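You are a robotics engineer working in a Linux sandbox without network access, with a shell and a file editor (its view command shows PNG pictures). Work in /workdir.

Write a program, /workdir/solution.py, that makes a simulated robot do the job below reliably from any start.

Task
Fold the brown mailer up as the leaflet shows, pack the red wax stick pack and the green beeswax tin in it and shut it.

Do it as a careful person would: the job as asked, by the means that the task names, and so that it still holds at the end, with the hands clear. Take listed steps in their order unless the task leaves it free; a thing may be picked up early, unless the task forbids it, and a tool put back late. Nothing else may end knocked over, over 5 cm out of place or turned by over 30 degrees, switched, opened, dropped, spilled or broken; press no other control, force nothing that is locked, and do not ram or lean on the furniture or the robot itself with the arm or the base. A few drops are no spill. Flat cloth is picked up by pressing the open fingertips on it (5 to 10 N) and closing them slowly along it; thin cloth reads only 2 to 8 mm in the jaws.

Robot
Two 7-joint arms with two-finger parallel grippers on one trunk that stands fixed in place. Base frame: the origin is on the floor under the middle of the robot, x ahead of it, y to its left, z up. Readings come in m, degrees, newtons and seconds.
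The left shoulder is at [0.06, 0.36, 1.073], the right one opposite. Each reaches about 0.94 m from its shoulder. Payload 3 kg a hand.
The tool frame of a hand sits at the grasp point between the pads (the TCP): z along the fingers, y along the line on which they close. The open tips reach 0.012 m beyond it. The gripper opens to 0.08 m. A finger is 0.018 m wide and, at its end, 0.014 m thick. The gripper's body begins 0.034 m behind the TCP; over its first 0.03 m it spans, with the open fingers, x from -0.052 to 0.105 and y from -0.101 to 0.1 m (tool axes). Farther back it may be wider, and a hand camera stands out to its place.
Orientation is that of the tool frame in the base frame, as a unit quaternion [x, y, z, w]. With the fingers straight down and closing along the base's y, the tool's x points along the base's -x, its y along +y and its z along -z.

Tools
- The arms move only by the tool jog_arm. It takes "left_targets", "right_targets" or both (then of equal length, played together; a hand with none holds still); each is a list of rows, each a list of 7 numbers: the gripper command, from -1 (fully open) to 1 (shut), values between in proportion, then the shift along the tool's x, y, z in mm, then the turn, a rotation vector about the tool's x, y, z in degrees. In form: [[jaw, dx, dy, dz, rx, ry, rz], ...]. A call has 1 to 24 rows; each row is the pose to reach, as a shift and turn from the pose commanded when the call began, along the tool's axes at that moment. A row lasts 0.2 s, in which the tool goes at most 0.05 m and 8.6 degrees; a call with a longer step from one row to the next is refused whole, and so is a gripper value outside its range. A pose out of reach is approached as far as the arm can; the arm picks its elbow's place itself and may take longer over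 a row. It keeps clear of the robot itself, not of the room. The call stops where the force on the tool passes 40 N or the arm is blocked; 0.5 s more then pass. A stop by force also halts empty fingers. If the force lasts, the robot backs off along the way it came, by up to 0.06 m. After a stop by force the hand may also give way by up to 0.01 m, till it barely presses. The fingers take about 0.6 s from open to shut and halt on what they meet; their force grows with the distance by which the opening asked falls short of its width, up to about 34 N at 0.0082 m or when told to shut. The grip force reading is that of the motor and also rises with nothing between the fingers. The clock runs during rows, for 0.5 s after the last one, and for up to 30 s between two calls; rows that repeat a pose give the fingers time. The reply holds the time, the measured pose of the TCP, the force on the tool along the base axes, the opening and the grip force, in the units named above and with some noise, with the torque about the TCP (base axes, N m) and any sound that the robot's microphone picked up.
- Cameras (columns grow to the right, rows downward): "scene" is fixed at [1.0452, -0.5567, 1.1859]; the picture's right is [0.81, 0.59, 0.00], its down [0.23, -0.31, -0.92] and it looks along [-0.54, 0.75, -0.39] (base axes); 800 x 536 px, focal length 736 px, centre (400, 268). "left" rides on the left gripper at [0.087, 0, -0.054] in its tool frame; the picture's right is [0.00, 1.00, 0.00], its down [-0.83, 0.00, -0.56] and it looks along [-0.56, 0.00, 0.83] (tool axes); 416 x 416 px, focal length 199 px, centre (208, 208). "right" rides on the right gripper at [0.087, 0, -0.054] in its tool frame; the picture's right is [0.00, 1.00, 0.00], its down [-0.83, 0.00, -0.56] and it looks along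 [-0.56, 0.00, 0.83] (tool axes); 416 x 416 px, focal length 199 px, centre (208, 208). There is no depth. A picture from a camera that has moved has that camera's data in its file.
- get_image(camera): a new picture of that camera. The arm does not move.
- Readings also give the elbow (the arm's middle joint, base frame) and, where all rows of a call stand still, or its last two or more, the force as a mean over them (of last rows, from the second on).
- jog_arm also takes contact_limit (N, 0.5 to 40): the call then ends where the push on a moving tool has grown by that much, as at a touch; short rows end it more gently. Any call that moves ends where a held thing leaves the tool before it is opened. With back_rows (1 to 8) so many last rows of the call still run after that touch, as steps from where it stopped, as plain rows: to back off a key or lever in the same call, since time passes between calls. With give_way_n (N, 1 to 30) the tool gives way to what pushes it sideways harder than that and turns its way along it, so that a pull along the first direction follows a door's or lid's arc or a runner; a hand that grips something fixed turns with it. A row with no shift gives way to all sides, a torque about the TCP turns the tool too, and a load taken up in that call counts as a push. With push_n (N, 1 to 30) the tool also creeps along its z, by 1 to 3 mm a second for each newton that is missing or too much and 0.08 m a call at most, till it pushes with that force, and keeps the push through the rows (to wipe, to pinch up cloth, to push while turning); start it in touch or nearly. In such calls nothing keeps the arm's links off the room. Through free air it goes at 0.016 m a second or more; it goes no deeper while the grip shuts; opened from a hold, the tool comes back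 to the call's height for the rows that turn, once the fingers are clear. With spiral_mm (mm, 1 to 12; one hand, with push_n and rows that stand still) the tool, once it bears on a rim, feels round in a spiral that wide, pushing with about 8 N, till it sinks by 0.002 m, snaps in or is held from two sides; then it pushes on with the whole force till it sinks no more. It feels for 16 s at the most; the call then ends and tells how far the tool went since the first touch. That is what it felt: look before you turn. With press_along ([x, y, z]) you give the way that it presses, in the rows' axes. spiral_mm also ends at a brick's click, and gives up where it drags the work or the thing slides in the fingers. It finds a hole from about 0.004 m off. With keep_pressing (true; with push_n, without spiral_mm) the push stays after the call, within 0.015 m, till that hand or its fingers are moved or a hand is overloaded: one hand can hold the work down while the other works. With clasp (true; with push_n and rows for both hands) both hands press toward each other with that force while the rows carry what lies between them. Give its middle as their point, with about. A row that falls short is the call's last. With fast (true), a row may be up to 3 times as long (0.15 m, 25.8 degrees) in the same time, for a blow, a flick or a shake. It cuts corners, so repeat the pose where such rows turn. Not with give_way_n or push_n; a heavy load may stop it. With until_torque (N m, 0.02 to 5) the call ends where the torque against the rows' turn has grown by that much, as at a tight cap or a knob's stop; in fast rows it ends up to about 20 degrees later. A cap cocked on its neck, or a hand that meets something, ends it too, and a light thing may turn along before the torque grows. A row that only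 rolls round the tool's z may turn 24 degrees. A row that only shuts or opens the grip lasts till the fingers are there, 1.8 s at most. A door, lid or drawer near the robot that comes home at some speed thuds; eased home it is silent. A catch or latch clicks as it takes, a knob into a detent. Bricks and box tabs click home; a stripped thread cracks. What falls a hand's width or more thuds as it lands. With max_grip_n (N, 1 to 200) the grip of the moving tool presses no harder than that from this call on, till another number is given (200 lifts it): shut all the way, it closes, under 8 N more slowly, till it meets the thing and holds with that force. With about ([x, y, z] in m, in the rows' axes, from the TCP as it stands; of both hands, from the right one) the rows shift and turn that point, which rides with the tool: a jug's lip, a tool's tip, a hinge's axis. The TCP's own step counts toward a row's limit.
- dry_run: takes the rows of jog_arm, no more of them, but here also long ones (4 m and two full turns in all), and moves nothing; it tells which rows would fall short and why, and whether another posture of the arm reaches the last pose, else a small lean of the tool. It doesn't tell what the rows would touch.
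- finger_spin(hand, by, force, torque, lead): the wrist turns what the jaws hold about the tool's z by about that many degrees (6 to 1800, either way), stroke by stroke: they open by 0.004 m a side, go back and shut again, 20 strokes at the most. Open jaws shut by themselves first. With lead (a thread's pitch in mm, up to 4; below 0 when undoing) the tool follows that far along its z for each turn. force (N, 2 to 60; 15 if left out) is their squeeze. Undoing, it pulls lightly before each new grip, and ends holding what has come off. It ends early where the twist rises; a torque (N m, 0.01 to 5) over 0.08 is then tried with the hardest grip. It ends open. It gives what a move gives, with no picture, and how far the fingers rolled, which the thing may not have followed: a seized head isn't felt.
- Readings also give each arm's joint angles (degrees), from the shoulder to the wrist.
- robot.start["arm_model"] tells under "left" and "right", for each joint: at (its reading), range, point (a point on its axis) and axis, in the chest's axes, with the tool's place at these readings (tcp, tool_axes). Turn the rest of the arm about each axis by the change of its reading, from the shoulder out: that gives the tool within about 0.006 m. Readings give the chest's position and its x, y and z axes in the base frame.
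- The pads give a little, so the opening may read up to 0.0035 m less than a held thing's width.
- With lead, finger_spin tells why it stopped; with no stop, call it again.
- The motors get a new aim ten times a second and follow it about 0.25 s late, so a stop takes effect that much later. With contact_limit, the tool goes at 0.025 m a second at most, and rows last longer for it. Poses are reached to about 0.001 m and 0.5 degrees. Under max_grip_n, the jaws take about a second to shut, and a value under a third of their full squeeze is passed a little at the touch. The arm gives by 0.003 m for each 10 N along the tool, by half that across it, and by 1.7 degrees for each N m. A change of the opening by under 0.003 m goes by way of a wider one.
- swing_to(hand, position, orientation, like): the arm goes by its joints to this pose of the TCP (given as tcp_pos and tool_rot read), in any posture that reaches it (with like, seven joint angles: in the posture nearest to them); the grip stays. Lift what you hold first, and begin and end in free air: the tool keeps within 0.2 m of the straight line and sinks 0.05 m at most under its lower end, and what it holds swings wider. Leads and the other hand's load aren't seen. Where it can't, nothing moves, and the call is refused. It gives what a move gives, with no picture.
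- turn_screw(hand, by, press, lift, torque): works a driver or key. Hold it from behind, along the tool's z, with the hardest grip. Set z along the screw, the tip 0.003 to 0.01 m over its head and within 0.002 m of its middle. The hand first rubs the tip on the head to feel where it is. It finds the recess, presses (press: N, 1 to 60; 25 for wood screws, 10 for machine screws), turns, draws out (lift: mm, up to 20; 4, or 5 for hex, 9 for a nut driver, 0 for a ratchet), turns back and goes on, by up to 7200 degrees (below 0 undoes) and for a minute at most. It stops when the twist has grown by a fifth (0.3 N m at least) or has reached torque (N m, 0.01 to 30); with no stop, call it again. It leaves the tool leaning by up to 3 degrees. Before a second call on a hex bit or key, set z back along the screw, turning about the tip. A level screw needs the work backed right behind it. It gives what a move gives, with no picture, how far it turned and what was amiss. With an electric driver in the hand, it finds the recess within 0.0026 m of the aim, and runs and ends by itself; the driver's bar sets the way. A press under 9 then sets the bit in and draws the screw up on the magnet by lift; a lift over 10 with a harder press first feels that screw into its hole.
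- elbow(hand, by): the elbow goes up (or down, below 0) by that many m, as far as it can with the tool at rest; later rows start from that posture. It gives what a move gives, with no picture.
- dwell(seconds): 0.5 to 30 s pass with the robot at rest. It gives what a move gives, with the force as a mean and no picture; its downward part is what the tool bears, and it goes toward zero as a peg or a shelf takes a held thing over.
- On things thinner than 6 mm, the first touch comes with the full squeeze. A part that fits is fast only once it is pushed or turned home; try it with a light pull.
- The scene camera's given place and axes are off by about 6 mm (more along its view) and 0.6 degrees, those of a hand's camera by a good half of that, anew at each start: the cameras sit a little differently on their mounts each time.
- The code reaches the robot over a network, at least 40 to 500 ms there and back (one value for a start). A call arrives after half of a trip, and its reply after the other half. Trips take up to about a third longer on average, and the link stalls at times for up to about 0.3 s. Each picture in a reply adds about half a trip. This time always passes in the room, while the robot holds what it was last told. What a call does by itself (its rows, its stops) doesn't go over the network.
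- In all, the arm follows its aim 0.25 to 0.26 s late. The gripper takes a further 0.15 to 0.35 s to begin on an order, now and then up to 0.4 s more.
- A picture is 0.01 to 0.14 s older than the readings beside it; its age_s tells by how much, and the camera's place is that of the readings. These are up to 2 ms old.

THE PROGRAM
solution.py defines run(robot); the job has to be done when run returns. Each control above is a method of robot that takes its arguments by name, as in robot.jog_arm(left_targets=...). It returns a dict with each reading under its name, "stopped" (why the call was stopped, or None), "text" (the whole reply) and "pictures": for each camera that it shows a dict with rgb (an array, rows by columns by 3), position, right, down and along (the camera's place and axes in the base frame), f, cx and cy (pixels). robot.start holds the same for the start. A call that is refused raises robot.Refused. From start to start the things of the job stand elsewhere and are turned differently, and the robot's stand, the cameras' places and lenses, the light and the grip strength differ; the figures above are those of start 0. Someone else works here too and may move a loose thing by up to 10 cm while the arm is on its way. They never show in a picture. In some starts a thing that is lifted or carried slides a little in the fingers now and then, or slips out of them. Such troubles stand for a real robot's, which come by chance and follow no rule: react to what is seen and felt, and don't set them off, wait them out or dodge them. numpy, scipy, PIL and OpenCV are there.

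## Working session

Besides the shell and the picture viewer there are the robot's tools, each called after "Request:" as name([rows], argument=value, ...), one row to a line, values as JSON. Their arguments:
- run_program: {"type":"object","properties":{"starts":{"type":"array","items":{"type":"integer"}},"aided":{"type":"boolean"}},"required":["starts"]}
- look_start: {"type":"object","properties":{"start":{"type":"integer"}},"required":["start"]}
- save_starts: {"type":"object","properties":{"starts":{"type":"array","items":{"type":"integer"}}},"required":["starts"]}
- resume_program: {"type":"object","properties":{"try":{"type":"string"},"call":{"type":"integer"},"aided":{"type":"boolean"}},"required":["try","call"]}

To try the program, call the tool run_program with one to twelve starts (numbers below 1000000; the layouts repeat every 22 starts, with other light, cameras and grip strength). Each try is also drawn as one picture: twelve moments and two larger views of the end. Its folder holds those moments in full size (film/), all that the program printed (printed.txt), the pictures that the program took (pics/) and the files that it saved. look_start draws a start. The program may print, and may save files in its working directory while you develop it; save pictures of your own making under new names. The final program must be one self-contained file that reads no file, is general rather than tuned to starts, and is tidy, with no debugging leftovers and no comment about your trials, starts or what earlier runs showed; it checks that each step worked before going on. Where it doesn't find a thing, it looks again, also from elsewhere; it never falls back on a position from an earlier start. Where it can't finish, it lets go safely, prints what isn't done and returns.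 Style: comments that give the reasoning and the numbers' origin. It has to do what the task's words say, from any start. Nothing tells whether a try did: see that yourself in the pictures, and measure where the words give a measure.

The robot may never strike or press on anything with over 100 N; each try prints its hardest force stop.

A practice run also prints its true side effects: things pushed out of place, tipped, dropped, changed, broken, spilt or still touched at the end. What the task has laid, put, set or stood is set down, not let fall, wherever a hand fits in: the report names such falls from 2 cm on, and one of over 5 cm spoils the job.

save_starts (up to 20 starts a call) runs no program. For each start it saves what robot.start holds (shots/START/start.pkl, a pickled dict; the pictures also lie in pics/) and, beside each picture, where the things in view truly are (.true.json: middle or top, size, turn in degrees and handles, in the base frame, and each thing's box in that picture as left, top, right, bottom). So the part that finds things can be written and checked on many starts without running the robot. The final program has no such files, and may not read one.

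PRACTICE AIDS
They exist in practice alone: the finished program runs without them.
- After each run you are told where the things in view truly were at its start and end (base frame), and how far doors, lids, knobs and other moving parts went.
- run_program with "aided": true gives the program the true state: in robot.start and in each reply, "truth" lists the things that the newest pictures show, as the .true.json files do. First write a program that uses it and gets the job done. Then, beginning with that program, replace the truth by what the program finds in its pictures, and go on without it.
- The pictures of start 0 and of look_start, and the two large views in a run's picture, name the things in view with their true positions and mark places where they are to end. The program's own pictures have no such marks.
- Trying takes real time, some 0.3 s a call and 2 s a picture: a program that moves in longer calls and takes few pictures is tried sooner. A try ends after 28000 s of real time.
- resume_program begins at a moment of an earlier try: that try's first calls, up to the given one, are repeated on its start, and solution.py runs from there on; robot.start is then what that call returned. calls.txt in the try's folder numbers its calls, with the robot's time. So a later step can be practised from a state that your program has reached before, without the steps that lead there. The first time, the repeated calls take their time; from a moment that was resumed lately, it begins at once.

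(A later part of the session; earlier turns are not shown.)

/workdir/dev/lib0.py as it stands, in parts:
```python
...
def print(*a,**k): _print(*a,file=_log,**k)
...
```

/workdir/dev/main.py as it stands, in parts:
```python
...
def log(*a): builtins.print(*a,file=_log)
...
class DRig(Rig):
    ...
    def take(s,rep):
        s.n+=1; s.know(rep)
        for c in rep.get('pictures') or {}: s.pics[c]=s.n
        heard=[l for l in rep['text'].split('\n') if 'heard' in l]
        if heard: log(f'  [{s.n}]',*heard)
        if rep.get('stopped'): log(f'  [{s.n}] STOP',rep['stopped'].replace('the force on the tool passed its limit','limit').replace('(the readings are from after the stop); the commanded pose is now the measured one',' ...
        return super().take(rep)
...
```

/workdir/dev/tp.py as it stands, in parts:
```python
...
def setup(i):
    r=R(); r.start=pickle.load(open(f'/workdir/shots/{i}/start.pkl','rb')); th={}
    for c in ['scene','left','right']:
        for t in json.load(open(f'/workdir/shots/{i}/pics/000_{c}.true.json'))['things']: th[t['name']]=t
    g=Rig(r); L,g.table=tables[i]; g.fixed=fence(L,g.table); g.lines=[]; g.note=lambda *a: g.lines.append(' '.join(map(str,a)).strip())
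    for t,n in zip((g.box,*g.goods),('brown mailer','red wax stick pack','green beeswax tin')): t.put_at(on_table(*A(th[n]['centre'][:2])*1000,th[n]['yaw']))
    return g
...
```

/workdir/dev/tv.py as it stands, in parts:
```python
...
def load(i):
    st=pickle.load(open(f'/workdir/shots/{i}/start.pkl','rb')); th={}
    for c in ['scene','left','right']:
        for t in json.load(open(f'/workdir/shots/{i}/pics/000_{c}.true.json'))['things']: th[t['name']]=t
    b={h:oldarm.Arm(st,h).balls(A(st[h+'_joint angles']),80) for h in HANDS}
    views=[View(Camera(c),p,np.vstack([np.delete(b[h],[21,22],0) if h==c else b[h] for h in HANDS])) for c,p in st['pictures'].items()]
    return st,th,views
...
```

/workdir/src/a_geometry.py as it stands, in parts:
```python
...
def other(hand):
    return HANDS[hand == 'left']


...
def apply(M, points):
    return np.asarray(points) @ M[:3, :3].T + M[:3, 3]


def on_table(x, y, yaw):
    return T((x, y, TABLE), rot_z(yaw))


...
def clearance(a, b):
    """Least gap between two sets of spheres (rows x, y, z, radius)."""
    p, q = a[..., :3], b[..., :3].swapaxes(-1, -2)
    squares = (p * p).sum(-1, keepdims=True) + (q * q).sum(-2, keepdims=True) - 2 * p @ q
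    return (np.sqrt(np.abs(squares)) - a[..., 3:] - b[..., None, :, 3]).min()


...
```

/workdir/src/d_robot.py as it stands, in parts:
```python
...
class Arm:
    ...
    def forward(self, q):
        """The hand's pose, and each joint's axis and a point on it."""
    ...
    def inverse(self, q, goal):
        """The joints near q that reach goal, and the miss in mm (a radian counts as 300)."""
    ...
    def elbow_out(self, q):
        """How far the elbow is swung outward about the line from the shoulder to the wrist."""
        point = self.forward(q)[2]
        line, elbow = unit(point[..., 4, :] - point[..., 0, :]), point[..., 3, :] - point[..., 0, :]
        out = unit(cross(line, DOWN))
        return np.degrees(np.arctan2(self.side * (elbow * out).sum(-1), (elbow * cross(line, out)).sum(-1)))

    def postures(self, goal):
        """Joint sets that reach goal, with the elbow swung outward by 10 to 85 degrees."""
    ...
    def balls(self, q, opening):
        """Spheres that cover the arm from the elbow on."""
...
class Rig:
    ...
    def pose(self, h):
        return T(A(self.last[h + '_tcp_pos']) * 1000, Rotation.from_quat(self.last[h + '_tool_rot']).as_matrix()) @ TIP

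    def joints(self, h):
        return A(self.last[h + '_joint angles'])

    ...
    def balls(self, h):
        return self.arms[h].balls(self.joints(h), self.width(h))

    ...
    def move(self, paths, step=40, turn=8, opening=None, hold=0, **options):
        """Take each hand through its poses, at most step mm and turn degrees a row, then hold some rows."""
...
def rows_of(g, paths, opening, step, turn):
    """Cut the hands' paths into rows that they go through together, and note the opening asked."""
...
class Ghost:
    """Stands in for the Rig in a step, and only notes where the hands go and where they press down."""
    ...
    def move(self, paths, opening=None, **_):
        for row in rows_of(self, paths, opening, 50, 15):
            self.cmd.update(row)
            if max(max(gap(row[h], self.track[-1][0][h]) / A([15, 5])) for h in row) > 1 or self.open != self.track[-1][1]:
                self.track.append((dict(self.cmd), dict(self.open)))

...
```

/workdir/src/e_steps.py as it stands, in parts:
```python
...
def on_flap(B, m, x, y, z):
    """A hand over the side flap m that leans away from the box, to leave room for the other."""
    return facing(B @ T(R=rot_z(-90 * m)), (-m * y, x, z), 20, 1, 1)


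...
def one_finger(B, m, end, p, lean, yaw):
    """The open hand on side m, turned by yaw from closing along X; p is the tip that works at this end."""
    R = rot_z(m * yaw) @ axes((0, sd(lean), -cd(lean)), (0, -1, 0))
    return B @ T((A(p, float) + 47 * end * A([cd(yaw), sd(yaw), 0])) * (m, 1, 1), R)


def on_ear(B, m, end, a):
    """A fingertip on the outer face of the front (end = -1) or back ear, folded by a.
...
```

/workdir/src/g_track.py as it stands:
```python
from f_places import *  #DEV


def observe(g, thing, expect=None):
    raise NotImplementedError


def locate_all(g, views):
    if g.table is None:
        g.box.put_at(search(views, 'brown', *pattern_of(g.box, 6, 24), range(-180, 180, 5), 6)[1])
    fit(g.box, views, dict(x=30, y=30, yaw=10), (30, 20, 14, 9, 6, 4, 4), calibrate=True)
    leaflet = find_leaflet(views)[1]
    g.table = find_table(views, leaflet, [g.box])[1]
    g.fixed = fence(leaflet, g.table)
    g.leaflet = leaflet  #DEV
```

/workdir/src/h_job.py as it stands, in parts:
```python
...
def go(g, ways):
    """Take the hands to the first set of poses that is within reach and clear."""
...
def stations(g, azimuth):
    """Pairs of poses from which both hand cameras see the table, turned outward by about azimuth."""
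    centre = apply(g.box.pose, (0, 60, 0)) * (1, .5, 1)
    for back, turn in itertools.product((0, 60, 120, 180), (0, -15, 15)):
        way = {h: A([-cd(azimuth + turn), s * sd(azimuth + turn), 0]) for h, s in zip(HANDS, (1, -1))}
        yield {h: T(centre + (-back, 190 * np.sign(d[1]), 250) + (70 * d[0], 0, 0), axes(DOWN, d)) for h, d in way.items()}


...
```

```bash
cd /workdir; cat runs/074_start7/log.txt | cut -c1-300; cat runs/074_start0/log.txt | cut -c1-170
```

```text
blank error [-1.7  0.7  0.3]
  routes [('left', 44, 0, 70), ('right', 164, 0, 0)]
GAVE UP Refused('it found no way there; nothing moved')
[3] 0s END l(631,261,1043|-0,-0,-0) r(611,-231,1029|-1,1,0)  box(561,-73,-60)
real 22 cpu 6
blank error [-0.8 -0.6 -0.3]
  routes [('left', 118, 0, 0), ('right', 192, 0, 0)]
  routes [('left', 56, 0, 0), ('right', 198, 0, 0)]
blank error [ 0.5  0.1 -0.1]
[10] CHECKPOINT 0
   here [610. -49. -45.] [29]
   here [610. -49. -45.] [18, -4, 7]
   spot (500, 0, -50) 0.2 [27, 25, 41]
   here [500.   0. -50.] [30, 30, 30, -99, 21, 30, -99, 16]
   spot (590, -30, -70) 0.7 [41, 19, 50, 22, 39, 24, 44, 50]
   here [590. -30. -70.] [47, 50, 50]
[10] == start_front m29 ['right'] [610. -49. -45.] real 77
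  routes [('left', 58, 0, 0), ('right', 69, 0, 0)]
[27] 66s squeeze 6.1 l(0.8,8.9,5.9|-5,3,19) r(0.4,-120,1.1|-0,-10,2)  box(1,1,0)
[29] 69s toggled l(1.5,11,5.9|-1,6,18) r(0.8,-108,34|-0,-15,5) F=33 box(2,4,0)
[30] 72s let go l(1.6,11,5.9|-3,6,18) r(44,-123,9.5|-0,0,0) F=17 box(2,4,0)
[32] 79s 134 l(1.7,11,5.9|-2,6,18) r(45,-30,32|1,-1,3) F=129 box(2,4,0)
[37] 82s after l(-0.3,102,133|0,-1,-0) r(0.8,-121,130|1,-1,0) F=68 box(2,2,0)
[37] CHECKPOINT 1
[37] == set_aside m26 ['left', 0, 12] [448. 198.  38.] real 217
  routes [('left', 100, 0, 0), ('right', 87, 0, 0)]
[45] 95s grip 43.6 l(0.3,0.0,6.2|0,-0,0)  box(-22,-296,-83)
[47] 98s grip 43.6 l(108,10,6.0|-0,-1,-0)  box(-22,-296,-83)
   aside red now 38 then 19 apart 165 edge 47
[52] == set_aside m23 ['left', 180, 12] [338. 104.   0.] real 248
  routes [('left', 79, 0, 0)]
[59] 113s grip 52.6 l(0.0,0.1,5.8|0,-0,0)  box(275,-153,-45)
[61] 119s grip 52.6 l(302,162,5.8|-0,0,-1)  box(275,-153,-45)
   aside green now 22 then 22 apart 24 edge 125
[66] == drag_by_front m23 ['right', 1] [613. -49. -45.] real 276
  routes [('left', 53, 70, 0), ('right', 76, 0, 0)]
[75] 139s dragged r(-96,-114,38|-0,-0,2)  box(-115,-45,-5)
[80] == start_back m27 ['right'] [500.   0. -50.] real 323
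  routes [('left', 95, 0, 0), ('right', 76, 0, 0)]
[98] 172s squeeze 7.0 l(0.8,98,7.0|-7,2,23) r(-0.1,-61,0.5|0,-12,3) F=101 box(1,1,0)
[100] 176s toggled l(1.4,100,6.8|-5,5,22) r(0.3,-46,49|3,-13,5) F=76 box(1,1,0) t29
[102] 183s 78 l(1.4,100,6.9|-4,6,23) r(0.1,21,95|0,-2,-0) F=69 B=-2 lid=2 box(1,1,0) t76
[107] 188s after l(0.2,162,220|-0,0,-0) r(0.2,-121,220|-1,0,1) B=-0 lid=1 box(0,0,0) t37
[107] CHECKPOINT 2
[107] == raise_back m25 ['left', 1, 1] [500.  -0. -50.] real 411
  routes [('left', 115, 0, 0), ('right', 75, 0, 0)]
[117] 204s side l(0.1,199,241|-0,-0,0) r(177,6.4,5.7|-2,-8,21) B=35 box(0,-1,0)
[121] 216s 126 l(0.1,-68,143|0,1,1) r(177,6.8,5.7|-2,-7,21) B=128 lid=7 T=2 box(1,0,0)
[126] 221s after l(1.2,205,236|-0,0,0) r(178,6.2,95|1,-1,-0) B=68 lid=1 box(1,0,0)
[126] CHECKPOINT 3
[126] == crease_back m40 ['left', 1] [501.  -1. -50.] real 479
  routes [('right', 41, 0, 0)]
[143] 253s 152 l(0.5,16,23|-2,6,11) r(177,7.5,5.8|-2,-5,21) B=153 lbe=-48 rbe=-48 box(-1,-1,0)
[149] 260s after l(-0.0,149,270|-0,-0,0) r(177,6.6,97|0,-0,0) B=91 lbe=-22 rbe=-22 box(-1,-1,0)
[149] CHECKPOINT 4
[149] == drag_by_front m23 ['right', 1] [500.  -1. -50.] real 581
  routes [('left', 112, 0, 0), ('right', 35, 70, 70)]
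[159] 277s dragged r(81,-21,39|1,1,-0)  box(81,50,-20)
[164] == crease_front m41 ['right', 1] [590. -31. -70.] real 623
  routes [('left', 46, 0, 0), ('right', 61, 0, 0)]
[181] 314s 152 l(-159,0.8,5.8|-4,-1,24) r(20,-19,20|2,-6,13) F=151 B=89 lfe=-38 rfe=-38 box(1,2,1)
[187] 320s after l(-159,0.3,96|-1,0,-0) r(61,-121,109|-1,-0,-1) F=90 lfe=-17 rfe=-17 box(1,2,1)
[187] CHECKPOINT 5
[187] == fold_ear m19 ['right', 1, 1] [592. -31. -69.] real 719
  routes [('left', 58, 140, 70), ('right', 47, 70, 70)]
TROUBLE the arm fell short
[210] 354s after l(-175,-1.5,150|-0,0,-0) r(133,1.1,44|-0,1,0) rbe=52 box(-28,-1,-2)
NOT DONE the right back ear
GAVE UP Stop('not done')
[213] 354s END l(-175,-1.5,150|-0,0,-0) r(133,1.1,44|-0,1,0)  box(-28,-1,-2)
real 802 cpu 38
```

```bash
cd /workdir; grep -v -E "routes|CHECKPOINT" runs/074_start16/log.txt | cut -c1-170
```

```text
blank error [-1.  -1.   0.3]
blank error [-0.1 -0.6  0.4]
   here [532. -45. -43.] [29]
   here [532. -45. -43.] [25, 4, 14]
   spot (485, -15, -50) 0.1 [30, 23, 27]
   here [485. -15. -50.] [29, 27, 29, -99, 22, 29, -10, 11]
   spot (575, -60, -65) 1.0 [39, 21, 50, 21, 42, 50, 12, 49]
   spot (530, -30, -70) 1.0 [41, 21, 44, 9]
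   spot (545, -30, -60) 1.3 [38, 31, 50, 10]
   spot (515, 15, -65) 1.4 [38, 25, 38, -2]
   spot (545, -75, -55) 1.6 [37, 34, 50, 11]
   spot (545, 15, -55) 1.6 [40, 36, 42, 2]
   here [575. -60. -65.] [47, -3, 50]
   spot (545, -30, -85) 0.2 [50, 4, 50]
   spot (560, -75, -85) 0.3 [50, 21, 50]
[10] == start_front m29 ['right'] [532. -45. -43.] real 92
  [19] STOP stopped in row 4 (left hand): limit at 40 N 
[29] 78s squeeze 5.3 l(1.2,7.0,5.8|-6,1,21) r(-0.5,-122,0.2|1,-13,6)  box(1,-1,0)
[31] 82s toggled l(1.9,9.4,5.8|-0,7,18) r(0.0,-109,35|1,-14,5) F=34 box(2,3,0)
[32] 85s let go l(1.9,9.4,5.8|-2,6,21) r(45,-123,9.0|-1,-0,0) F=18 box(2,3,0)
[34] 92s 134 l(2.0,9.3,5.8|-1,6,19) r(45,-30,32|1,-1,3) F=130 box(2,3,0)
[39] 96s after l(0.6,102,133|-0,1,0) r(0.3,-122,130|1,1,-1) F=69 box(1,1,0)
[39] == set_aside m26 ['left', 0, 12] [471. 191.  27.] real 253
[47] 108s grip 43.6 l(-0.0,0.8,6.0|0,0,0)  box(-51,-239,-70)
[49] 111s grip 43.6 l(40,23,6.2|1,-0,0)  box(-51,-239,-70)
   aside red now 23 then 18 apart 94 edge 44
[54] == set_aside m23 ['right', 0, 12] [334. 148.   0.] real 279
[62] 129s grip 52.2 r(-0.1,0.0,5.6|0,-0,-0)  box(200,-193,-43)
[65] 137s grip 52.2 r(419,-218,5.7|1,0,-1)  box(200,-193,-43)
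   aside green now 24 then 24 apart 322 edge 111
[70] == drag_by_front m24 ['right', 1] [534. -45. -43.] real 320
[77] 153s dragged r(-39,-80,39|1,-1,-0)  box(-56,-12,-7)
[82] == start_back m30 ['right'] [485. -16. -50.] real 353
[99] 187s squeeze 7.1 l(0.9,98,6.9|-5,2,21) r(0.1,-60,1.1|0,-10,1) F=101 box(1,1,0)
[101] 192s toggled l(1.5,100,7.1|-4,6,20) r(0.1,-46,49|2,-12,4) F=77 box(1,2,0) t28
[103] 199s 78 l(1.6,100,7.1|-3,5,21) r(0.6,21,94|0,-2,-0) F=70 box(1,1,0) t76
[108] 205s after l(-0.5,162,220|0,-0,0) r(-0.2,-120,220|1,1,0)  box(1,0,0) t38
[108] == raise_back m23 ['left', 1, -1] [486. -17. -50.] real 435
[118] 225s side l(-0.4,200,240|-0,-0,0) r(177,6.5,5.7|-2,-8,22) B=36 box(-0,0,0)
[122] 237s 126 l(0.1,-69,142|0,0,1) r(177,6.7,5.7|-2,-6,21) B=128 lid=7 T=2 box(-0,0,0)
[127] 242s after l(0.7,204,235|0,1,-0) r(177,7.1,98|-0,0,-0) B=69 lid=1 box(-0,0,0)
[127] == crease_back m27 ['left', 1] [486. -16. -50.] real 522
[144] 279s 152 l(0.2,16,25|-3,6,11) r(177,7.0,5.8|-2,-6,20) B=151 lbe=-38 rbe=-38 box(0,-1,0)
[150] 288s after l(-0.4,150,270|0,-0,-0) r(176,6.6,97|1,-0,-1) B=89 lbe=-17 rbe=-17 box(0,-1,0)
[150] == drag_by_front m23 ['right', 1] [485. -17. -50.] real 626
[160] 306s dragged r(99,-30,40|0,0,0) F=68 B=87 box(92,40,-15) t1
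[165] == crease_front m39 ['right', 1] [575. -62. -65.] real 674
[180] 344s 152 l(-159,0.1,5.7|-1,-1,22) r(20,-21,22|2,-6,12) F=149 lfe=-29 rfe=-29 box(-0,1,-0)
[186] 350s after l(-158,-0.3,97|0,-1,0) r(59,-120,111|0,-1,1) F=88 lfe=-13 rfe=-13 box(-1,0,-0)
[186] == fold_ear m21 ['right', 1, 1] [575. -61. -65.] real 769
[202] 381s 165 l(-159,0.6,5.7|-4,-1,24) r(98,31,19|1,-0,0) B=80 rbe=159 box(0,1,1)
[208] 388s after l(-159,0.1,96|-1,-0,-0) r(222,-20,96|-0,0,-1) rbe=90 box(0,0,1)
[208] == fold_ear m50 ['right', 1, -1] [575. -61. -64.] real 856
[222] 415s 165 l(-159,1.1,6.0|-3,2,24) r(53,-79,19|0,1,0) F=82 rfe=162 box(0,0,0)
[228] 422s after l(-158,0.5,98|1,1,-0) r(174,-68,94|0,0,0) rfe=91 box(0,0,0)
[228] == fold_ear m21 ['left', -1, 1] [575. -61. -64.] real 932
[245] 452s 165 l(-97,31,18|-1,-0,0) r(160,1.7,5.8|-2,-4,23) B=84 lbe=158 box(1,2,-1)
[251] 458s after l(-221,-19,95|0,0,-0) r(158,-0.3,96|1,-1,-1) lbe=89 box(1,2,-1)
[251] == fold_ear m43 ['left', -1, -1] [577. -61. -65.] real 1011
TROUBLE the mailer is out of reach
   here [577. -61. -65.] [39, 20, 47, 22, 43, 47, 14, 50]
[257] == fold_ear m43 ['left', -1, -1] [577. -61. -65.] real 1035
[270] 503s 165 l(-52,-79,19|0,1,0) r(161,1.4,5.7|-1,-5,21) F=80 B=82 lfe=164 box(1,3,-0)
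[276] 510s after l(-174,-67,95|0,0,0) r(159,0.1,98|2,0,-0) lfe=93 box(1,3,-0)
[276] == square_walls m50 ['right', 1] [580. -61. -65.] real 1120
[289] 534s front up l(-159,0.5,5.7|-3,1,23) r(35,-64,46|-0,-0,0) F=87 box(0,0,-0)
[292] 542s back up l(-159,0.5,5.7|-3,1,24) r(24,66,196|-0,-0,0) B=89 box(0,0,-0)
[298] 547s after l(-159,-0.6,96|0,1,-0) r(26,93,246|-1,0,0)  box(0,0,-0)
[298] == roll_side m17 ['left', -1, False] [580. -61. -65.] real 1198
[319] 582s squeeze 6.1 l(-250,-22,0.8|-12,-1,3) r(160,0.9,5.7|4,-6,23)  box(0,1,-0)
[321] 586s toggled l(-232,-22,42|-12,-1,9) r(161,1.8,5.8|5,-4,21) lwt=9 liw=35 box(2,1,-0)
[323] 590s let go l(-255,-23,4.3|0,-1,2) r(161,1.9,5.8|6,-5,23) lwt=0 liw=30 box(2,1,-0)
[325] 596s 3/4 l(-121,-21,80|-1,-1,0) r(161,2.1,5.9|6,-3,21) low=56 lwt=8 liw=69 box(1,2,-0)
[326] 599s level l(-72,-21,54|-0,1,3) r(161,2.1,5.9|3,-3,21) low=87 lwt=10 liw=92 box(1,2,-0)
[328] 603s down l(-69,-22,25|0,-0,0) r(207,-1.3,46|-0,-0,-0) lfe=89 lwt=8 liw=129 box(0,0,-0)
[331] 610s bear 9.5 c0 l(-68,-21,21|0,1,8) r(207,-1.3,46|0,0,0) low=90 lwt=59 liw=120 box(16,1,-0)
[332] 611s bear 9.6 c0 l(-68,-21,21|-3,-0,14) r(207,-1.4,47|-0,-0,-0) lwt=62 liw=117 box(16,1,-0)
  [333] heard: click
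[333] 613s bear 9.6 c1 l(-69,-21,19|-2,-2,18) r(207,-1.5,47|0,1,0) B=88 lwt=80 liw=100 box(16,1,-0) t1
[334] 615s bear 9.9 c1 l(-69,-21,18|-1,1,21) r(207,-1.4,47|0,-0,-0) lwt=90 liw=90 box(16,1,-0) t2
[340] 621s after l(-70,-20,101|-1,-0,0) r(207,-1.2,46|1,-0,0) lwt=88 box(17,0,-0)
[340] == roll_side m50 ['right', 1, True] [587. -76. -65.] real 1359
[362] 655s squeeze 3.8 l(-128,-21,61|-9,-1,26) r(253,-23,0.8|10,2,1) lfe=91 lbe=91 lwt=92 liw=87 box(2,0,-0)
[364] 659s toggled l(-128,-21,61|-10,-1,26) r(234,-23,45|9,-1,7) rwt=12 riw=36 box(2,0,-0)
[366] 664s let go l(-128,-21,61|-8,-2,24) r(255,-23,4.7|-0,0,1) rwt=-0 riw=30 box(3,-0,-0)
[368] 669s 3/4 l(-127,-21,61|-6,0,25) r(121,-23,72|0,-0,1) row=67 rwt=8 riw=63 box(4,1,-0)
[369] 671s level l(-127,-21,61|-6,-1,25) r(74,-23,54|4,0,4) row=90 rwt=13 riw=85 box(4,1,-0)
[371] 676s down l(-180,-22,102|0,-0,0) r(69,-22,25|-0,-0,-1) lfe=89 rfe=89 row=87 rwt=8 riw=129 box(0,1,-0)
  [374] STOP stopped in row 4 (right hand): the held thing left the tool; the commanded pose is now the measured one
[375] 683s bear 10.9 c0 l(-180,-22,102|-0,-0,1) r(70,-22,21|1,2,10) row=90 rwt=54 riw=122 box(-14,2,-0)
[376] 685s bear 10.2 c0 l(-180,-22,103|-0,-0,0) r(70,-22,21|3,-1,18) rwt=57 riw=120 box(-14,2,-0)
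[377] 687s bear 10.2 c0 l(-180,-22,103|0,0,0) r(72,-21,19|2,-3,20) rwt=79 riw=102 box(-14,2,-0) t2
  [378] heard: click
[378] 688s bear 10.3 c1 l(-180,-22,103|-0,-0,-0) r(72,-21,18|2,-4,23) B=86 rwt=91 riw=90 box(-14,3,-0) t3
[384] 694s after l(-179,-22,102|-1,1,1) r(69,-22,99|1,-0,0) B=89 lbe=89 box(-15,3,-0)
[384] == drag_by_side m25 ['left', -1] [583. -61. -65.] real 1533
  [387] STOP stopped in row 6 (right hand): limit at 40 N 
  [389] STOP stopped in row 1 (right hand): limit at 44 N (the readings are from after the stop) (hand on the other arm); t
  [391] STOP stopped in row 1 (right hand): limit at 45 N (the readings are from after the stop) (hand on the other arm); t
  [393] STOP stopped in row 1 (right hand): limit at 44 N (the readings are from after the stop) (hand on the other arm); t
TROUBLE a hand met something
[402] == drag_by_side m25 ['left', -1] [583. -61. -65.] real 1574
  [405] STOP stopped in row 7 (right hand): limit at 51 N (the readings are from after the stop) (hand on the other arm); t
  [406] STOP stopped in row 19 (left hand): limit at 42 N (the readings are from after the stop) (hand on the other arm); t
TROUBLE a hand met something
[415] == drag_by_side m25 ['left', -1] [583. -61. -65.] real 1602
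  [418] STOP stopped in row 7 (right hand): limit at 52 N (the readings are from after the stop) (hand on the other arm); t
  [419] STOP stopped in row 16 (right hand): limit at 41 N (the readings are from after the stop) (hand on the other arm); 
TROUBLE a hand met something
[428] == drag_by_side m20 ['left', -1] [583. -61. -65.] real 1631
[437] 772s dragged l(-82,-12,40|-0,0,2) liw=89 box(3,-27,-20)
[445] == pick_up m20 ['left', 0] [496. 230.  27.] real 1677
[453] 788s grip 43.4 l(8.2,-0.0,5.4|-0,0,-0) lwt=90 box(-81,-301,-112)
[454] 790s grip 43.4 l(7.6,-0.3,105|-1,-0,0)  box(-81,-301,-112)
[454] == lay_in m20 ['left', -1] [560. -75. -85.] real 1698
   in hand [-8.  -1.4  5.2] 10
[459] 796s grip 43.4 l(-35,-9.2,127|-1,0,0)  box(0,0,0)
[461] 802s down l(-34,-6.0,17|-0,0,-1)  box(0,0,0)
[469] == pick_up m23 ['right', 0] [753. -69.   0.] real 1743
  [477] STOP stopped in row 3 (right hand): the arm was blocked (forearm on something outside); the commanded pose is now t
TROUBLE stopped in row 3 (right hand): the arm was blocked (forearm on something outside); the commanded pose is now the measured one
[483] == pick_up m23 ['right', 0] [753. -69.   0.] real 1776
  [488] STOP stopped in row 3 (right hand): the arm was blocked (forearm on something outside); the commanded pose is now t
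TROUBLE stopped in row 3 (right hand): the arm was blocked (forearm on something outside); the commanded pose is now the measured one
[494] == pick_up m23 ['right', 0] [753. -69.   0.] real 1799
  [499] STOP stopped in row 3 (right hand): the arm was blocked (forearm on something outside); the commanded pose is now t
TROUBLE stopped in row 3 (right hand): the arm was blocked (forearm on something outside); the commanded pose is now the measured one
[505] == pick_up m23 ['right', 0] [753. -69.   0.] real 1820
  [510] STOP stopped in row 3 (right hand): the arm was blocked (forearm on something outside); the commanded pose is now t
TROUBLE stopped in row 3 (right hand): the arm was blocked (forearm on something outside); the commanded pose is now the measured one
[516] == pick_up m23 ['right', 0] [753. -69.   0.] real 1842
  [521] STOP stopped in row 3 (right hand): the arm was blocked (forearm on something outside); the commanded pose is now t
TROUBLE stopped in row 3 (right hand): the arm was blocked (forearm on something outside); the commanded pose is now the measured one
GAVE UP Stop('the beeswax tin could not be packed')
[527] 859s END r(-0.6,-1.3,149|1,0,-0) T=-1 box(-190,-8,-87)
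real 1861 cpu 68
```

```bash
cd /workdir/runs; cat 074_start7/calls.txt | cut -c1-400; sed -n '195,212p' 074_start0/calls.txt | cut -c1-260; sed -n '384,395p;469,479p' 074_start16/calls.txt | cut -c1-260; grep -A1 -E "^\[(384|428|469)\] ==" 074_start16/log.txt; ls 074_start16 074_start16/film; ls 074_start16/pics | wc -l
```

```text
1 5.2 s get_image
2 5.6 s get_image
3 6.1 s get_image
195 331.1 s get_image
196 331.2 s get_image
197 332.5 s jog_arm
198 335.1 s jog_arm
199 337.6 s jog_arm
200 339.2 s jog_arm
201 340.8 s jog_arm
202 346.3 s jog_arm
203 347.9 s jog_arm
204 349.5 s jog_arm
205 351.1 s jog_arm
206 352.7 s jog_arm
207 354.5 s jog_arm
208 354.6 s get_image
209 354.8 s get_image
210 354.9 s get_image
211 355.1 s get_image
212 355.3 s get_image
384 695.0 s get_image
385 696.7 s jog_arm
386 698.5 s swing_to
387 700.4 s jog_arm
388 703.3 s jog_arm
389 704.3 s jog_arm
390 707.8 s jog_arm
391 708.9 s jog_arm
392 712.0 s jog_arm
393 713.1 s jog_arm
394 714.2 s jog_arm
395 716.0 s jog_arm
469 807.0 s get_image
470 808.5 s jog_arm
471 812.3 s swing_to
472 816.0 s swing_to
473 817.2 s jog_arm
474 817.4 s get_image
475 818.0 s get_image
476 818.2 s get_image
477 819.8 s jog_arm
478 820.9 s jog_arm
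479 822.6 s jog_arm
[384] == drag_by_side m25 ['left', -1] [583. -61. -65.] real 1533
  routes [('left', 37, 70, 210), ('right', 37, 280, 0)]
--
[428] == drag_by_side m20 ['left', -1] [583. -61. -65.] real 1631
  routes [('right', 6, 0, 0), ('left', 56, 0, 70)]
--
[469] == pick_up m23 ['right', 0] [753. -69.   0.] real 1743
  routes [('left', 36, 70, 0), ('right', 60, 0, 70)]
074_start16:
calls.txt
cp0.pkl
cp1.pkl
cp10.pkl
cp11.pkl
cp12.pkl
cp2.pkl
cp3.pkl
cp4.pkl
cp5.pkl
cp6.pkl
cp7.pkl
cp8.pkl
cp9.pkl
film
film.png
log.txt
pics
printed.txt
recs.pkl
solution.py

074_start16/film:
00_0s.png
01_94s.png
02_185s.png
03_310s.png
04_458s.png
05_547s.png
06_721s.png
07_783s.png
08_817s.png
09_833s.png
10_851s.png
11_860s.png
336
```

View /workdir/runs/074_start16/film.png

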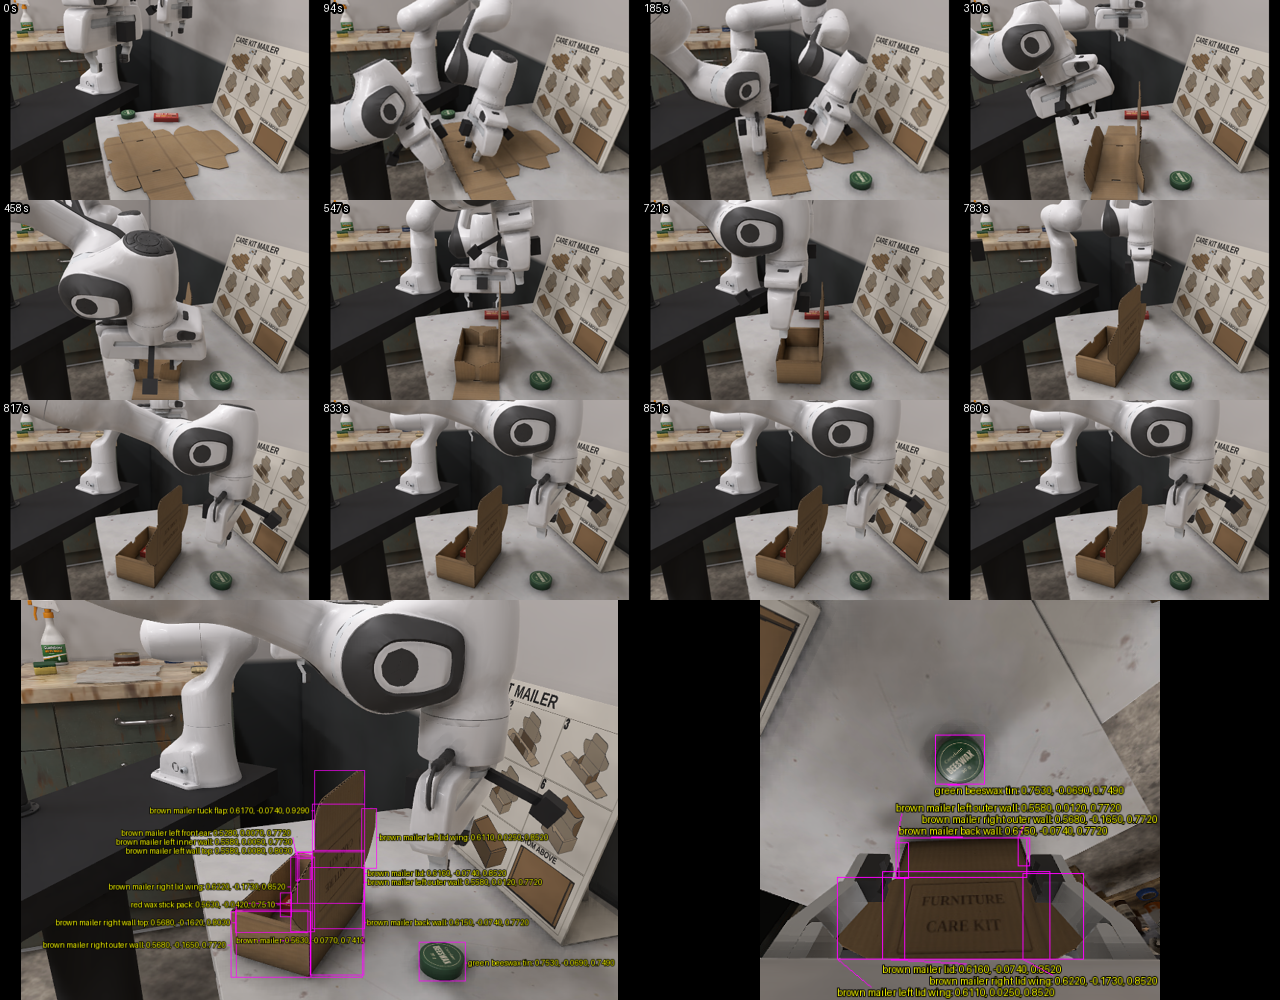

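```bash
cd /workdir; ls runs/074_start0/film; ls runs/074_start0/pics | tail -20 | tr '\n' ' '; dev/M 074_start0 3 .6 f09 f10 f11; python3 -c "
import pickle
m=pickle.load(open('dev/model.pkl','rb')); print(m['arm_model']['right']['range'],m['arm_model']['left']['range'])"; cat dev/tp.py
```

```text
00_0s.png
01_16s.png
02_69s.png
03_90s.png
04_117s.png
05_139s.png
06_176s.png
07_204s.png
08_260s.png
09_302s.png
10_355s.png
11_356s.png
213_right.json 213_right.png 220_scene.json 220_scene.png 221_left.json 221_left.png 222_right.json 222_right.png 235_scene.json 235_scene.png 236_left.json 236_left.png 237_right.json 237_right.png 238_scene.json 238_scene.png 239_left.json 239_left.png 240_right.json 240_right.png [[-164.0, 164.0], [-99.0, 99.0], [-164.0, 164.0], [6.0, 174.0], [-164.0, 164.0], [-33.0, 179.0], [-209.0, 119.0]] [[-164.0, 164.0], [-99.0, 99.0], [-164.0, 164.0], [6.0, 174.0], [-164.0, 164.0], [-33.0, 179.0], [-209.0, 119.0]]
import sys,pickle,json,time; sys.path.insert(0,'/workdir/src')
from f_places import *
np.set_printoptions(precision=0,suppress=True,linewidth=180)
tables=pickle.load(open('/workdir/dev/tables.pkl','rb'))
class R: pass
def setup(i):
    r=R(); r.start=pickle.load(open(f'/workdir/shots/{i}/start.pkl','rb')); th={}
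    for c in ['scene','left','right']:
        for t in json.load(open(f'/workdir/shots/{i}/pics/000_{c}.true.json'))['things']: th[t['name']]=t
    g=Rig(r); L,g.table=tables[i]; g.fixed=fence(L,g.table); g.lines=[]; g.note=lambda *a: g.lines.append(' '.join(map(str,a)).strip())
    for t,n in zip((g.box,*g.goods),('brown mailer','red wax stick pack','green beeswax tin')): t.put_at(on_table(*A(th[n]['centre'][:2])*1000,th[n]['yaw']))
    return g
if __name__=='__main__':
  for i in map(int,sys.argv[2:]):
    g=setup(i); here=g.box.pose; o=f'{i:2d}'; t=time.time()
    for st in make_stages():
        g.lines=[]; b=find_place(g,st,here); same=st.place is here; here=st.place
        o+=f" | {b:.0f} {'=' if same else A([*here[:2,3],yaw_of(here)])} n{len(g.lines)-1}"
        if sys.argv[1]=='v': print(*g.lines,sep='; ')
    print(' '.join(o.split()),f'{time.time()-t:.0f}s',flush=True)
```

View /workdir/pics/v.png

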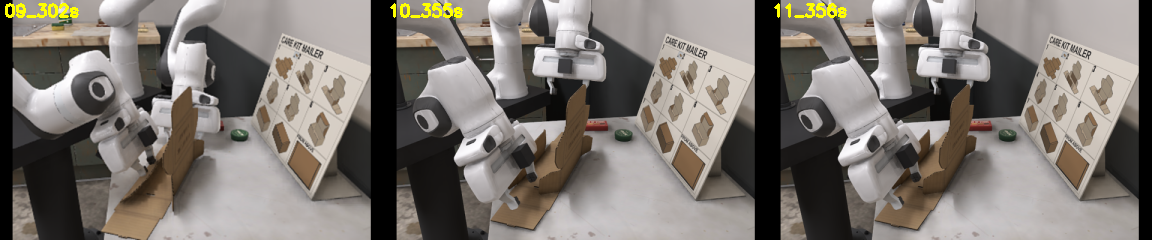

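```bash
cd /workdir/dev; cat > t8.py <<'E'
from tp import *
from scipy.optimize import least_squares
recs=pickle.load(open('/workdir/runs/074_start0/recs.pkl','rb')); g=setup(0); arm=g.arms['right']
def q_of(r,h):
    arm=g.arms[h]; best=[]
    for q0 in arm.postures(r['hands'][h]).tolist()+[[-25.,40,55,115,-30,65,-45]]:
        s=least_squares(lambda q:(arm.balls(q,80)[6:,:3]-r['balls'][h][6:,:3]).ravel(),q0); best.append((s.cost,s.x))
    return sorted(best,key=lambda b:b[0])[0]
for r in recs[-3:-1]: print(r['n'],r['step'],q_of(r,'right'),q_of(r,'left'))
r=recs[-3]; q=q_of(r,'right')[1]; b=r['belief']['brown']; B=on_table(b['x'],b['y'],b['yaw'])
gh=Ghost(g,fold_ear,B,'right',1,1)
for cmd,o in gh.track[::2]:
    q,m=arm.inverse(q,cmd['right']); print((inv(B)@cmd['right'])[:3,3],q,round(m),round(arm.elbow_out(q)))
E
python3 t8.py
```

```text
196 fold_ear (np.float64(8.27988406119974e-25), array([-15.,  62.,  45.,  67., -23.,  65., -88.])) (np.float64(1.817838448216816e-24), array([-50.,  38.,  67., 137., -50.,  22., -13.]))
210 fold_ear (np.float64(4.765982044983265e-25), array([ 16.,  36.,   5., 128.,  12., -12., -13.])) (np.float64(6.104899882196784e-25), array([-57.,  36.,  73., 140., -47.,  24., -16.]))
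[182. 137. 125.] [-16.  62.  45.  68. -23.  64. -87.] 0 38
[182. 137. 125.] [-16.  62.  45.  68. -23.  64. -87.] 0 38
[174. 142.  98.] [-15.  66.  45.  65. -22.  63. -89.] 0 40
[147. 155.  30.] [-11.  78.  46.  55. -20.  63. -93.] 0 45
[133. 116.  18.] [-18.  71.  46.  75. -20.  50. -88.] 0 44
[146.  95.  18.] [-23.  65.  45.  90. -19.  37. -76.] 0 41
[157.  77.  18.] [-24.  59.  41. 101. -18.  22. -61.] 0 35
[162.  57.  18.] [-20.  52.  34. 110. -15.   8. -45.] 0 27
[161.  36.  18.] [ -9.  46.  23. 118. -10.  -4. -29.] 0 17
[149.  11.  18.] [ 14.  41.   5. 125.   7. -13. -11.] 0 4
[111.  18.  18.] [ 21.  41.   2. 123.  10. -12.  -9.] 0 2
[113.  16.  18.] [ 21.  41.   2. 124.  10. -13.  -9.] 0 2
[172.  12.  30.] [  9.  39.   7. 125.   5. -12. -12.] 0 5
[222. -20.  95.] [  6.  25.   5. 127.   3.  13. -14.] 0 2
[222. -20.  95.] [  6.  25.   5. 127.   3.  13. -14.] 0 2
```

```bash
cd /workdir/dev; cat > t9.py <<'E'
from tp import *
from h_job import *
g=setup(7)
def swing(hand,position,like,orientation):
    arm=g.arms[hand]; q0=g.joints(hand); qs=np.linspace(q0,like,11); print(hand,q0,A(like)); P=arm.forward(qs)[0][:,:3,3]; print(P.T); print([round(clearance(arm.balls(q,80),g.balls(other(hand)))) for q in qs]); raise SystemExit
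g.robot.swing_to=swing
go(g,stations(g,65))
E
python3 t9.py
cat > e2.py <<'E'
import sys; sys.path.insert(0,'/workdir/dev')
from main import *
def run(robot):
    g=DRig(robot); h='right'; arm=g.arms[h]
    g.move({'left':T((-100,200,150))@g.cmd['left'],'right':T((0,-100,200))@g.cmd['right']})
    for j7 in (-10,-45,-80,-120,-160,-195,30,70,105):
        q=A([0.,15,5,115,5,25,j7]); M=arm.forward(q)[0]
        try: g.take(robot.swing_to(hand=h, position=(apply(M, -TIP[:3, 3]) / 1000).tolist(), like=q.tolist(), orientation=Rotation.from_matrix(M[:3, :3]).as_quat().tolist()))
        except robot.Refused as e: log(j7,e); continue
        g.cmd[h]=g.pose(h); q=g.joints(h)
        rows=[arm.forward(q-A([0,0,0,0,0,d,0]))[0] for d in np.arange(3,58,3)]
        steps=[TIP @ inv(g.cmd[h]) @ M @ inv(TIP) for M in rows]
        r=robot.dry_run(right_targets=[[-1, *D[:3, 3].tolist(), *Rotation.from_matrix(D[:3, :3]).as_rotvec(degrees=True).tolist()] for D in steps])
        log(j7,q,'DRY',list(r) if j7==-10 else '',r['text'][:500])
        s=g.jog({h:rows}); log('   ',s,g.joints(h),[l for l in g.last['text'].split('\n') if not re.match(r'(left|right)_|chest|t:',l)])
E
cp ../solution.py sol_main.py; cat > ../solution.py <<'E'
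import sys; sys.path.insert(0,'/workdir/dev')
from e2 import run
E
```

```text
left [  6.   6.   4. 113.  -0.  61.  10.] [-61.  36.  93. 114. -38.  73. -18.]
[[ 631.  622.  612.  601.  592.  584.  579.  577.  577.  580.  583.]
 [ 262.  250.  238.  225.  213.  200.  188.  177.  170.  167.  169.]
 [1043. 1013.  987.  968.  955.  951.  955.  968.  990. 1021. 1060.]]
[274, 260, 250, 242, 237, 232, 229, 228, 231, 238, 241]
```

Request:
run_program(starts=[7], aided=true)

```text
start 7: the program ran to its end; ended at 72 s after 28 calls; force stops 0; side effects: none; picture: runs/075_start7/film.png
truly, at the start (base frame, m): brown mailer middle [0.561, -0.073, 0.741], turned -60.0 degrees; red wax stick pack middle [0.399, 0.184, 0.748], turned -32.0 degrees; brown mailer inside top [0.565, -0.071, 0.743], turned -60.0 degrees; green beeswax tin middle [0.325, 0.091, 0.749], turned 64.0 degrees; mailer leaflet middle [0.732, 0.271, 0.887], turned -41.0 degrees; brown mailer right wall top middle [0.638, -0.205, 0.741], turned to -0.0 degrees (shut 90.0, open 0.0); brown mailer right inner wall middle [0.655, -0.233, 0.741], turned to -0.0 degrees (shut 90.0, open 0.0); brown mailer right outer wall middle [0.621, -0.176, 0.741], turned to -0.0 degrees (shut 90.0, open 0.0); brown mailer right front ear middle [0.546, -0.206, 0.741], turned to -0.0 degrees (shut 90.0, open 0.0); brown mailer right back ear middle [0.685, -0.125, 0.741], turned to 0.0 degrees (shut 90.0, open 0.0); brown mailer front wall middle [0.491, -0.114, 0.741], turned to 0.0 degrees (shut 90.0, open 0.0); brown mailer left lid wing middle [0.652, 0.095, 0.741], turned to 0.0 degrees (shut 90.0, open 0.0); brown mailer back wall middle [0.632, -0.031, 0.741], turned to -0.0 degrees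 (shut 90.0, open 0.0); brown mailer right lid wing middle [0.752, -0.077, 0.741], turned to 0.0 degrees (shut 90.0, open 0.0); brown mailer left back ear middle [0.577, 0.061, 0.741], turned to 0.0 degrees (shut 90.0, open 0.0); brown mailer left inner wall middle [0.468, 0.088, 0.741], turned to -0.0 degrees (shut 90.0, open 0.0)
truly, at the end (base frame, m): brown mailer middle [0.561, -0.073, 0.741], turned -60.0 degrees; red wax stick pack middle [0.399, 0.184, 0.748], turned -32.0 degrees; brown mailer inside top [0.565, -0.071, 0.743], turned -60.0 degrees; green beeswax tin middle [0.325, 0.091, 0.749], turned 64.0 degrees
truly, parts that move: brown mailer right wall top turns from 90 (shut) to 0 (open) degrees: -0 at the start, -0 to -0 on the way, -0 at the end; brown mailer right inner wall turns from 90 (shut) to 0 (open) degrees: -0 at the start, -0 to -0 on the way, -0 at the end; brown mailer right outer wall turns from 90 (shut) to 0 (open) degrees: -0 at the start, -0 to -0 on the way, -0 at the end; brown mailer right front ear turns from 90 (shut) to 0 (open) degrees: -0 at the start, -0 to -0 on the way, -0 at the end; brown mailer right back ear turns from 90 (shut) to 0 (open) degrees: 0 at the start, 0 to 0 on the way, 0 at the end; brown mailer front wall turns from 90 (shut) to 0 (open) degrees: 0 at the start, 0 to 0 on the way, 0 at the end; brown mailer left lid wing turns from 90 (shut) to 0 (open) degrees: 0 at the start, 0 to 0 on the way, 0 at the end; brown mailer back wall turns from 90 (shut) to 0 (open) degrees: -0 at the start, -0 to -0 on the way, -0 at the end
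```

```bash
cd /workdir; cat runs/075*/log.txt | cut -c1-700
```

```text
-10 [  2.3  15.    2.7 114.9   6.4  25.2 -10.6] DRY ['stopped', 'text', 'every row is in reach', 'truth', 'pictures'] every row is in reach
    None [  0.9  15.    4.4 115.    6.1 -32.1 -10.8] ["right joints allow a turn about the tool's z of: [150.0, -230.0]"]
-45 [ -0.9  15.    5.9 115.1   4.6  24.9 -44.7] DRY  every row is in reach
    None [ -1.1  14.9   6.  115.1   4.1 -32.  -44.1] ["right joints allow a turn about the tool's z of: [180.0, -190.0]"]
-80 [ -3.1  15.1   8.1 115.1   3.4  24.9 -79. ] DRY  every row is in reach
    None [ -4.5  15.1  10.3 114.9   5.4 -31.6 -80.9] ["right joints allow a turn about the tool's z of: [220.0, -160.0]"]
-120 [  -1.8   15.     6.9  115.     4.2   25.  -119.6] DRY  every row is in reach
    None [   1.8   14.9    2.8  115.     3.9  -31.8 -118.5] ["right joints allow a turn about the tool's z of: [260.0, -110.0]"]
-160 [   0.5   14.9    4.5  115.2    5.2   24.9 -160.3] DRY  every row is in reach
    None [   0.2   14.8    4.5  115.3    4.7  -31.9 -159.6] ["right joints allow a turn about the tool's z of: [300.0, -80.0]"]
-195 [  -3.6   15.     8.7  115.1    2.8   24.8 -193.5] DRY  every row is in reach
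    None [   6.2   15.2   -2.8  114.9   -0.2  -32.1 -188.3] ["right joints allow a turn about the tool's z of: [330.0, -40.0]"]
30 [  2.2  14.9   2.8 115.    6.5  24.9  28.8] DRY  every row is in reach
    None [  4.   14.9   1.3 114.9   7.8 -31.9  28.2] ["right joints allow a turn about the tool's z of: [110.0, -270.0]"]
70 [  1.3  15.    3.7 115.    5.8  25.   69.5] DRY  every row is in reach
    None [  0.7  14.8   4.7 115.    6.6 -31.6  68.5] ["right joints allow a turn about the tool's z of: [70.0, -310.0]"]
105 [  1.9  14.9   3.1 115.    6.3  25.2 104.1] DRY  every row is in reach
    None [ -2.1  14.8   8.2 115.1   8.6 -31.9 101. ] ["right joints allow a turn about the tool's z of: [30.0, -350.0]"]
```

```bash
cd /workdir/dev; cat > e2.py <<'E'
import sys; sys.path.insert(0,'/workdir/dev')
from main import *
def sw(g,h,q):
    M=g.arms[h].forward(A(q,float))[0]
    g.take(g.robot.swing_to(hand=h, position=(apply(M, -TIP[:3, 3]) / 1000).tolist(), like=list(q), orientation=Rotation.from_matrix(M[:3, :3]).as_quat().tolist())); g.cmd[h]=g.pose(h)
def run(robot):
    g=DRig(robot); h='right'; B=on_table(592,-31,-69)
    g.move({'left':T((0,0,60))@g.cmd['left'],'right':T((0,0,60))@g.cmd['right']})
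    sw(g,h,[-15.,62,45,67,-23,65,-88]); sw(g,'left',[-50.,38,67,137,-50,22,-13])
    g.move({'left':on_flap(B,-1,168,0,12)})
    way_in = (180, 90, 125, 18), (165, 100, 70, 24), (145, 108, 30, 28), (125, 106, 19, 28)
    way_in = [one_finger(B, 1, 1, (x, y, z), lean, 88) for x, y, z, lean in way_in]
    g.move({h:[up(w,10) for w in way_in]},step=30); log(g.joints(h))
    rows=[r[h] for r in rows_of(g,{h:[up(on_ear(B,1,1,a),10) for a in (*range(-10, 160, 15), 165)]},None,10,8)]; log(len(rows))
    steps=[TIP @ inv(g.cmd[h]) @ M @ inv(TIP) for M in rows[:24]]
    r=robot.dry_run(right_targets=[[-1, *D[:3, 3].tolist(), *Rotation.from_matrix(D[:3, :3]).as_rotvec(degrees=True).tolist()] for D in steps]); log(r['text'])
    for k in range(0,len(rows),12):
        s=g.jog({h:rows[k:k+12]}); log(s,g.joints(h),gap(rows[k:k+12][-1],g.pose(h)),[l for l in g.last['text'].split('\n') if not re.match(r'(left|right)_|chest|t:',l)])
E
python3 - <<'E'
import pickle,numpy as np,sys
sys.path.insert(0,'/workdir/src')
from f_places import *
np.set_printoptions(precision=1,suppress=True,linewidth=180)
recs=pickle.load(open('/workdir/runs/074_start0/recs.pkl','rb'))
r=recs[-2]; b=recs[-3]['belief']['brown']; B=on_table(b['x'],b['y'],b['yaw'])
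print(inv(B)@r['hands']['right']); print(inv(B)@on_ear(B,1,1,110))
E
```

```text
[[  0.   -1.    0.  133. ]
 [ -0.9  -0.    0.5   1.1]
 [ -0.5  -0.   -0.9  43.5]
 [  0.    0.    0.    1. ]]
[[ -0.   -1.    0.  128.4]
 [ -0.9   0.    0.5  10. ]
 [ -0.5   0.   -0.9  18. ]
 [  0.    0.    0.    1. ]]
```

Request:
run_program(starts=[7], aided=true)

```text
start 7: the program ran to its end; ended at 19 s after 9 calls; force stops 0; side effects: none; picture: runs/076_start7/film.png
truly, at the start (base frame, m): brown mailer middle [0.561, -0.073, 0.741], turned -60.0 degrees; red wax stick pack middle [0.399, 0.184, 0.748], turned -32.0 degrees; brown mailer inside top [0.565, -0.071, 0.743], turned -60.0 degrees; green beeswax tin middle [0.325, 0.091, 0.749], turned 64.0 degrees; mailer leaflet middle [0.732, 0.271, 0.887], turned -41.0 degrees; brown mailer right wall top middle [0.638, -0.205, 0.741], turned to -0.0 degrees (shut 90.0, open 0.0); brown mailer right inner wall middle [0.655, -0.233, 0.741], turned to -0.0 degrees (shut 90.0, open 0.0); brown mailer right outer wall middle [0.621, -0.176, 0.741], turned to -0.0 degrees (shut 90.0, open 0.0); brown mailer right front ear middle [0.546, -0.206, 0.741], turned to -0.0 degrees (shut 90.0, open 0.0); brown mailer right back ear middle [0.685, -0.125, 0.741], turned to 0.0 degrees (shut 90.0, open 0.0); brown mailer front wall middle [0.491, -0.114, 0.741], turned to 0.0 degrees (shut 90.0, open 0.0); brown mailer left lid wing middle [0.652, 0.095, 0.741], turned to 0.0 degrees (shut 90.0, open 0.0); brown mailer back wall middle [0.632, -0.031, 0.741], turned to -0.0 degrees (shut 90.0, open 0.0); brown mailer right lid wing middle [0.752, -0.077, 0.741], turned to 0.0 degrees (shut 90.0, open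 0.0); brown mailer left back ear middle [0.577, 0.061, 0.741], turned to 0.0 degrees (shut 90.0, open 0.0); brown mailer left inner wall middle [0.468, 0.088, 0.741], turned to -0.0 degrees (shut 90.0, open 0.0)
truly, at the end (base frame, m): brown mailer middle [0.561, -0.073, 0.741], turned -60.0 degrees; red wax stick pack middle [0.399, 0.184, 0.748], turned -32.0 degrees; brown mailer inside top [0.565, -0.071, 0.743], turned -60.0 degrees; green beeswax tin middle [0.325, 0.091, 0.749], turned 64.0 degrees; brown mailer right back ear middle [0.685, -0.125, 0.741], turned to 0.0 degrees (shut 90.0, open 0.0); brown mailer right outer wall middle [0.621, -0.176, 0.741], turned to -0.0 degrees (shut 90.0, open 0.0); brown mailer left inner wall middle [0.468, 0.088, 0.741], turned to -0.0 degrees (shut 90.0, open 0.0); brown mailer left back ear middle [0.577, 0.061, 0.741], turned to 0.0 degrees (shut 90.0, open 0.0); brown mailer left wall top middle [0.484, 0.059, 0.741], turned to -0.0 degrees (shut 90.0, open 0.0); brown mailer back wall middle [0.632, -0.031, 0.741], turned to -0.0 degrees (shut 90.0, open 0.0); brown mailer right wall top middle [0.638, -0.205, 0.741], turned to -0.0 degrees (shut 90.0, open 0.0); brown mailer left outer wall middle [0.501, 0.03, 0.741], turned to -0.0 degrees (shut 90.0, open 0.0); brown mailer right lid wing middle [0.752, -0.077, 0.741], turned to 0.0 degrees (shut 90.0, open 0.0); brown mailer left lid wing middle [0.652, 0.095, 0.741], turned to 0.0 degrees (shut 90.0, open 0.0); brown mailer right inner wall middle [0.655, -0.233, 0.741], turned to -0.0 degrees (shut 90.0, open 0.0); brown mailer lid middle [0.702, 0.009, 0.741], turned to -0.0 degrees (shut 90.0, open 0.0)
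truly, parts that move: brown mailer right wall top turns from 90 (shut) to 0 (open) degrees: -0 at the start, -0 to -0 on the way, -0 at the end; brown mailer right inner wall turns from 90 (shut) to 0 (open) degrees: -0 at the start, -0 to -0 on the way, -0 at the end; brown mailer right outer wall turns from 90 (shut) to 0 (open) degrees: -0 at the start, -0 to -0 on the way, -0 at the end; brown mailer right front ear turns from 90 (shut) to 0 (open) degrees: -0 at the start, -0 to -0 on the way, -0 at the end; brown mailer right back ear turns from 90 (shut) to 0 (open) degrees: 0 at the start, 0 to 0 on the way, 0 at the end; brown mailer front wall turns from 90 (shut) to 0 (open) degrees: 0 at the start, 0 to 0 on the way, 0 at the end; brown mailer left lid wing turns from 90 (shut) to 0 (open) degrees: 0 at the start, 0 to 0 on the way, 0 at the end; brown mailer back wall turns from 90 (shut) to 0 (open) degrees: -0 at the start, -0 to -0 on the way, -0 at the end
```

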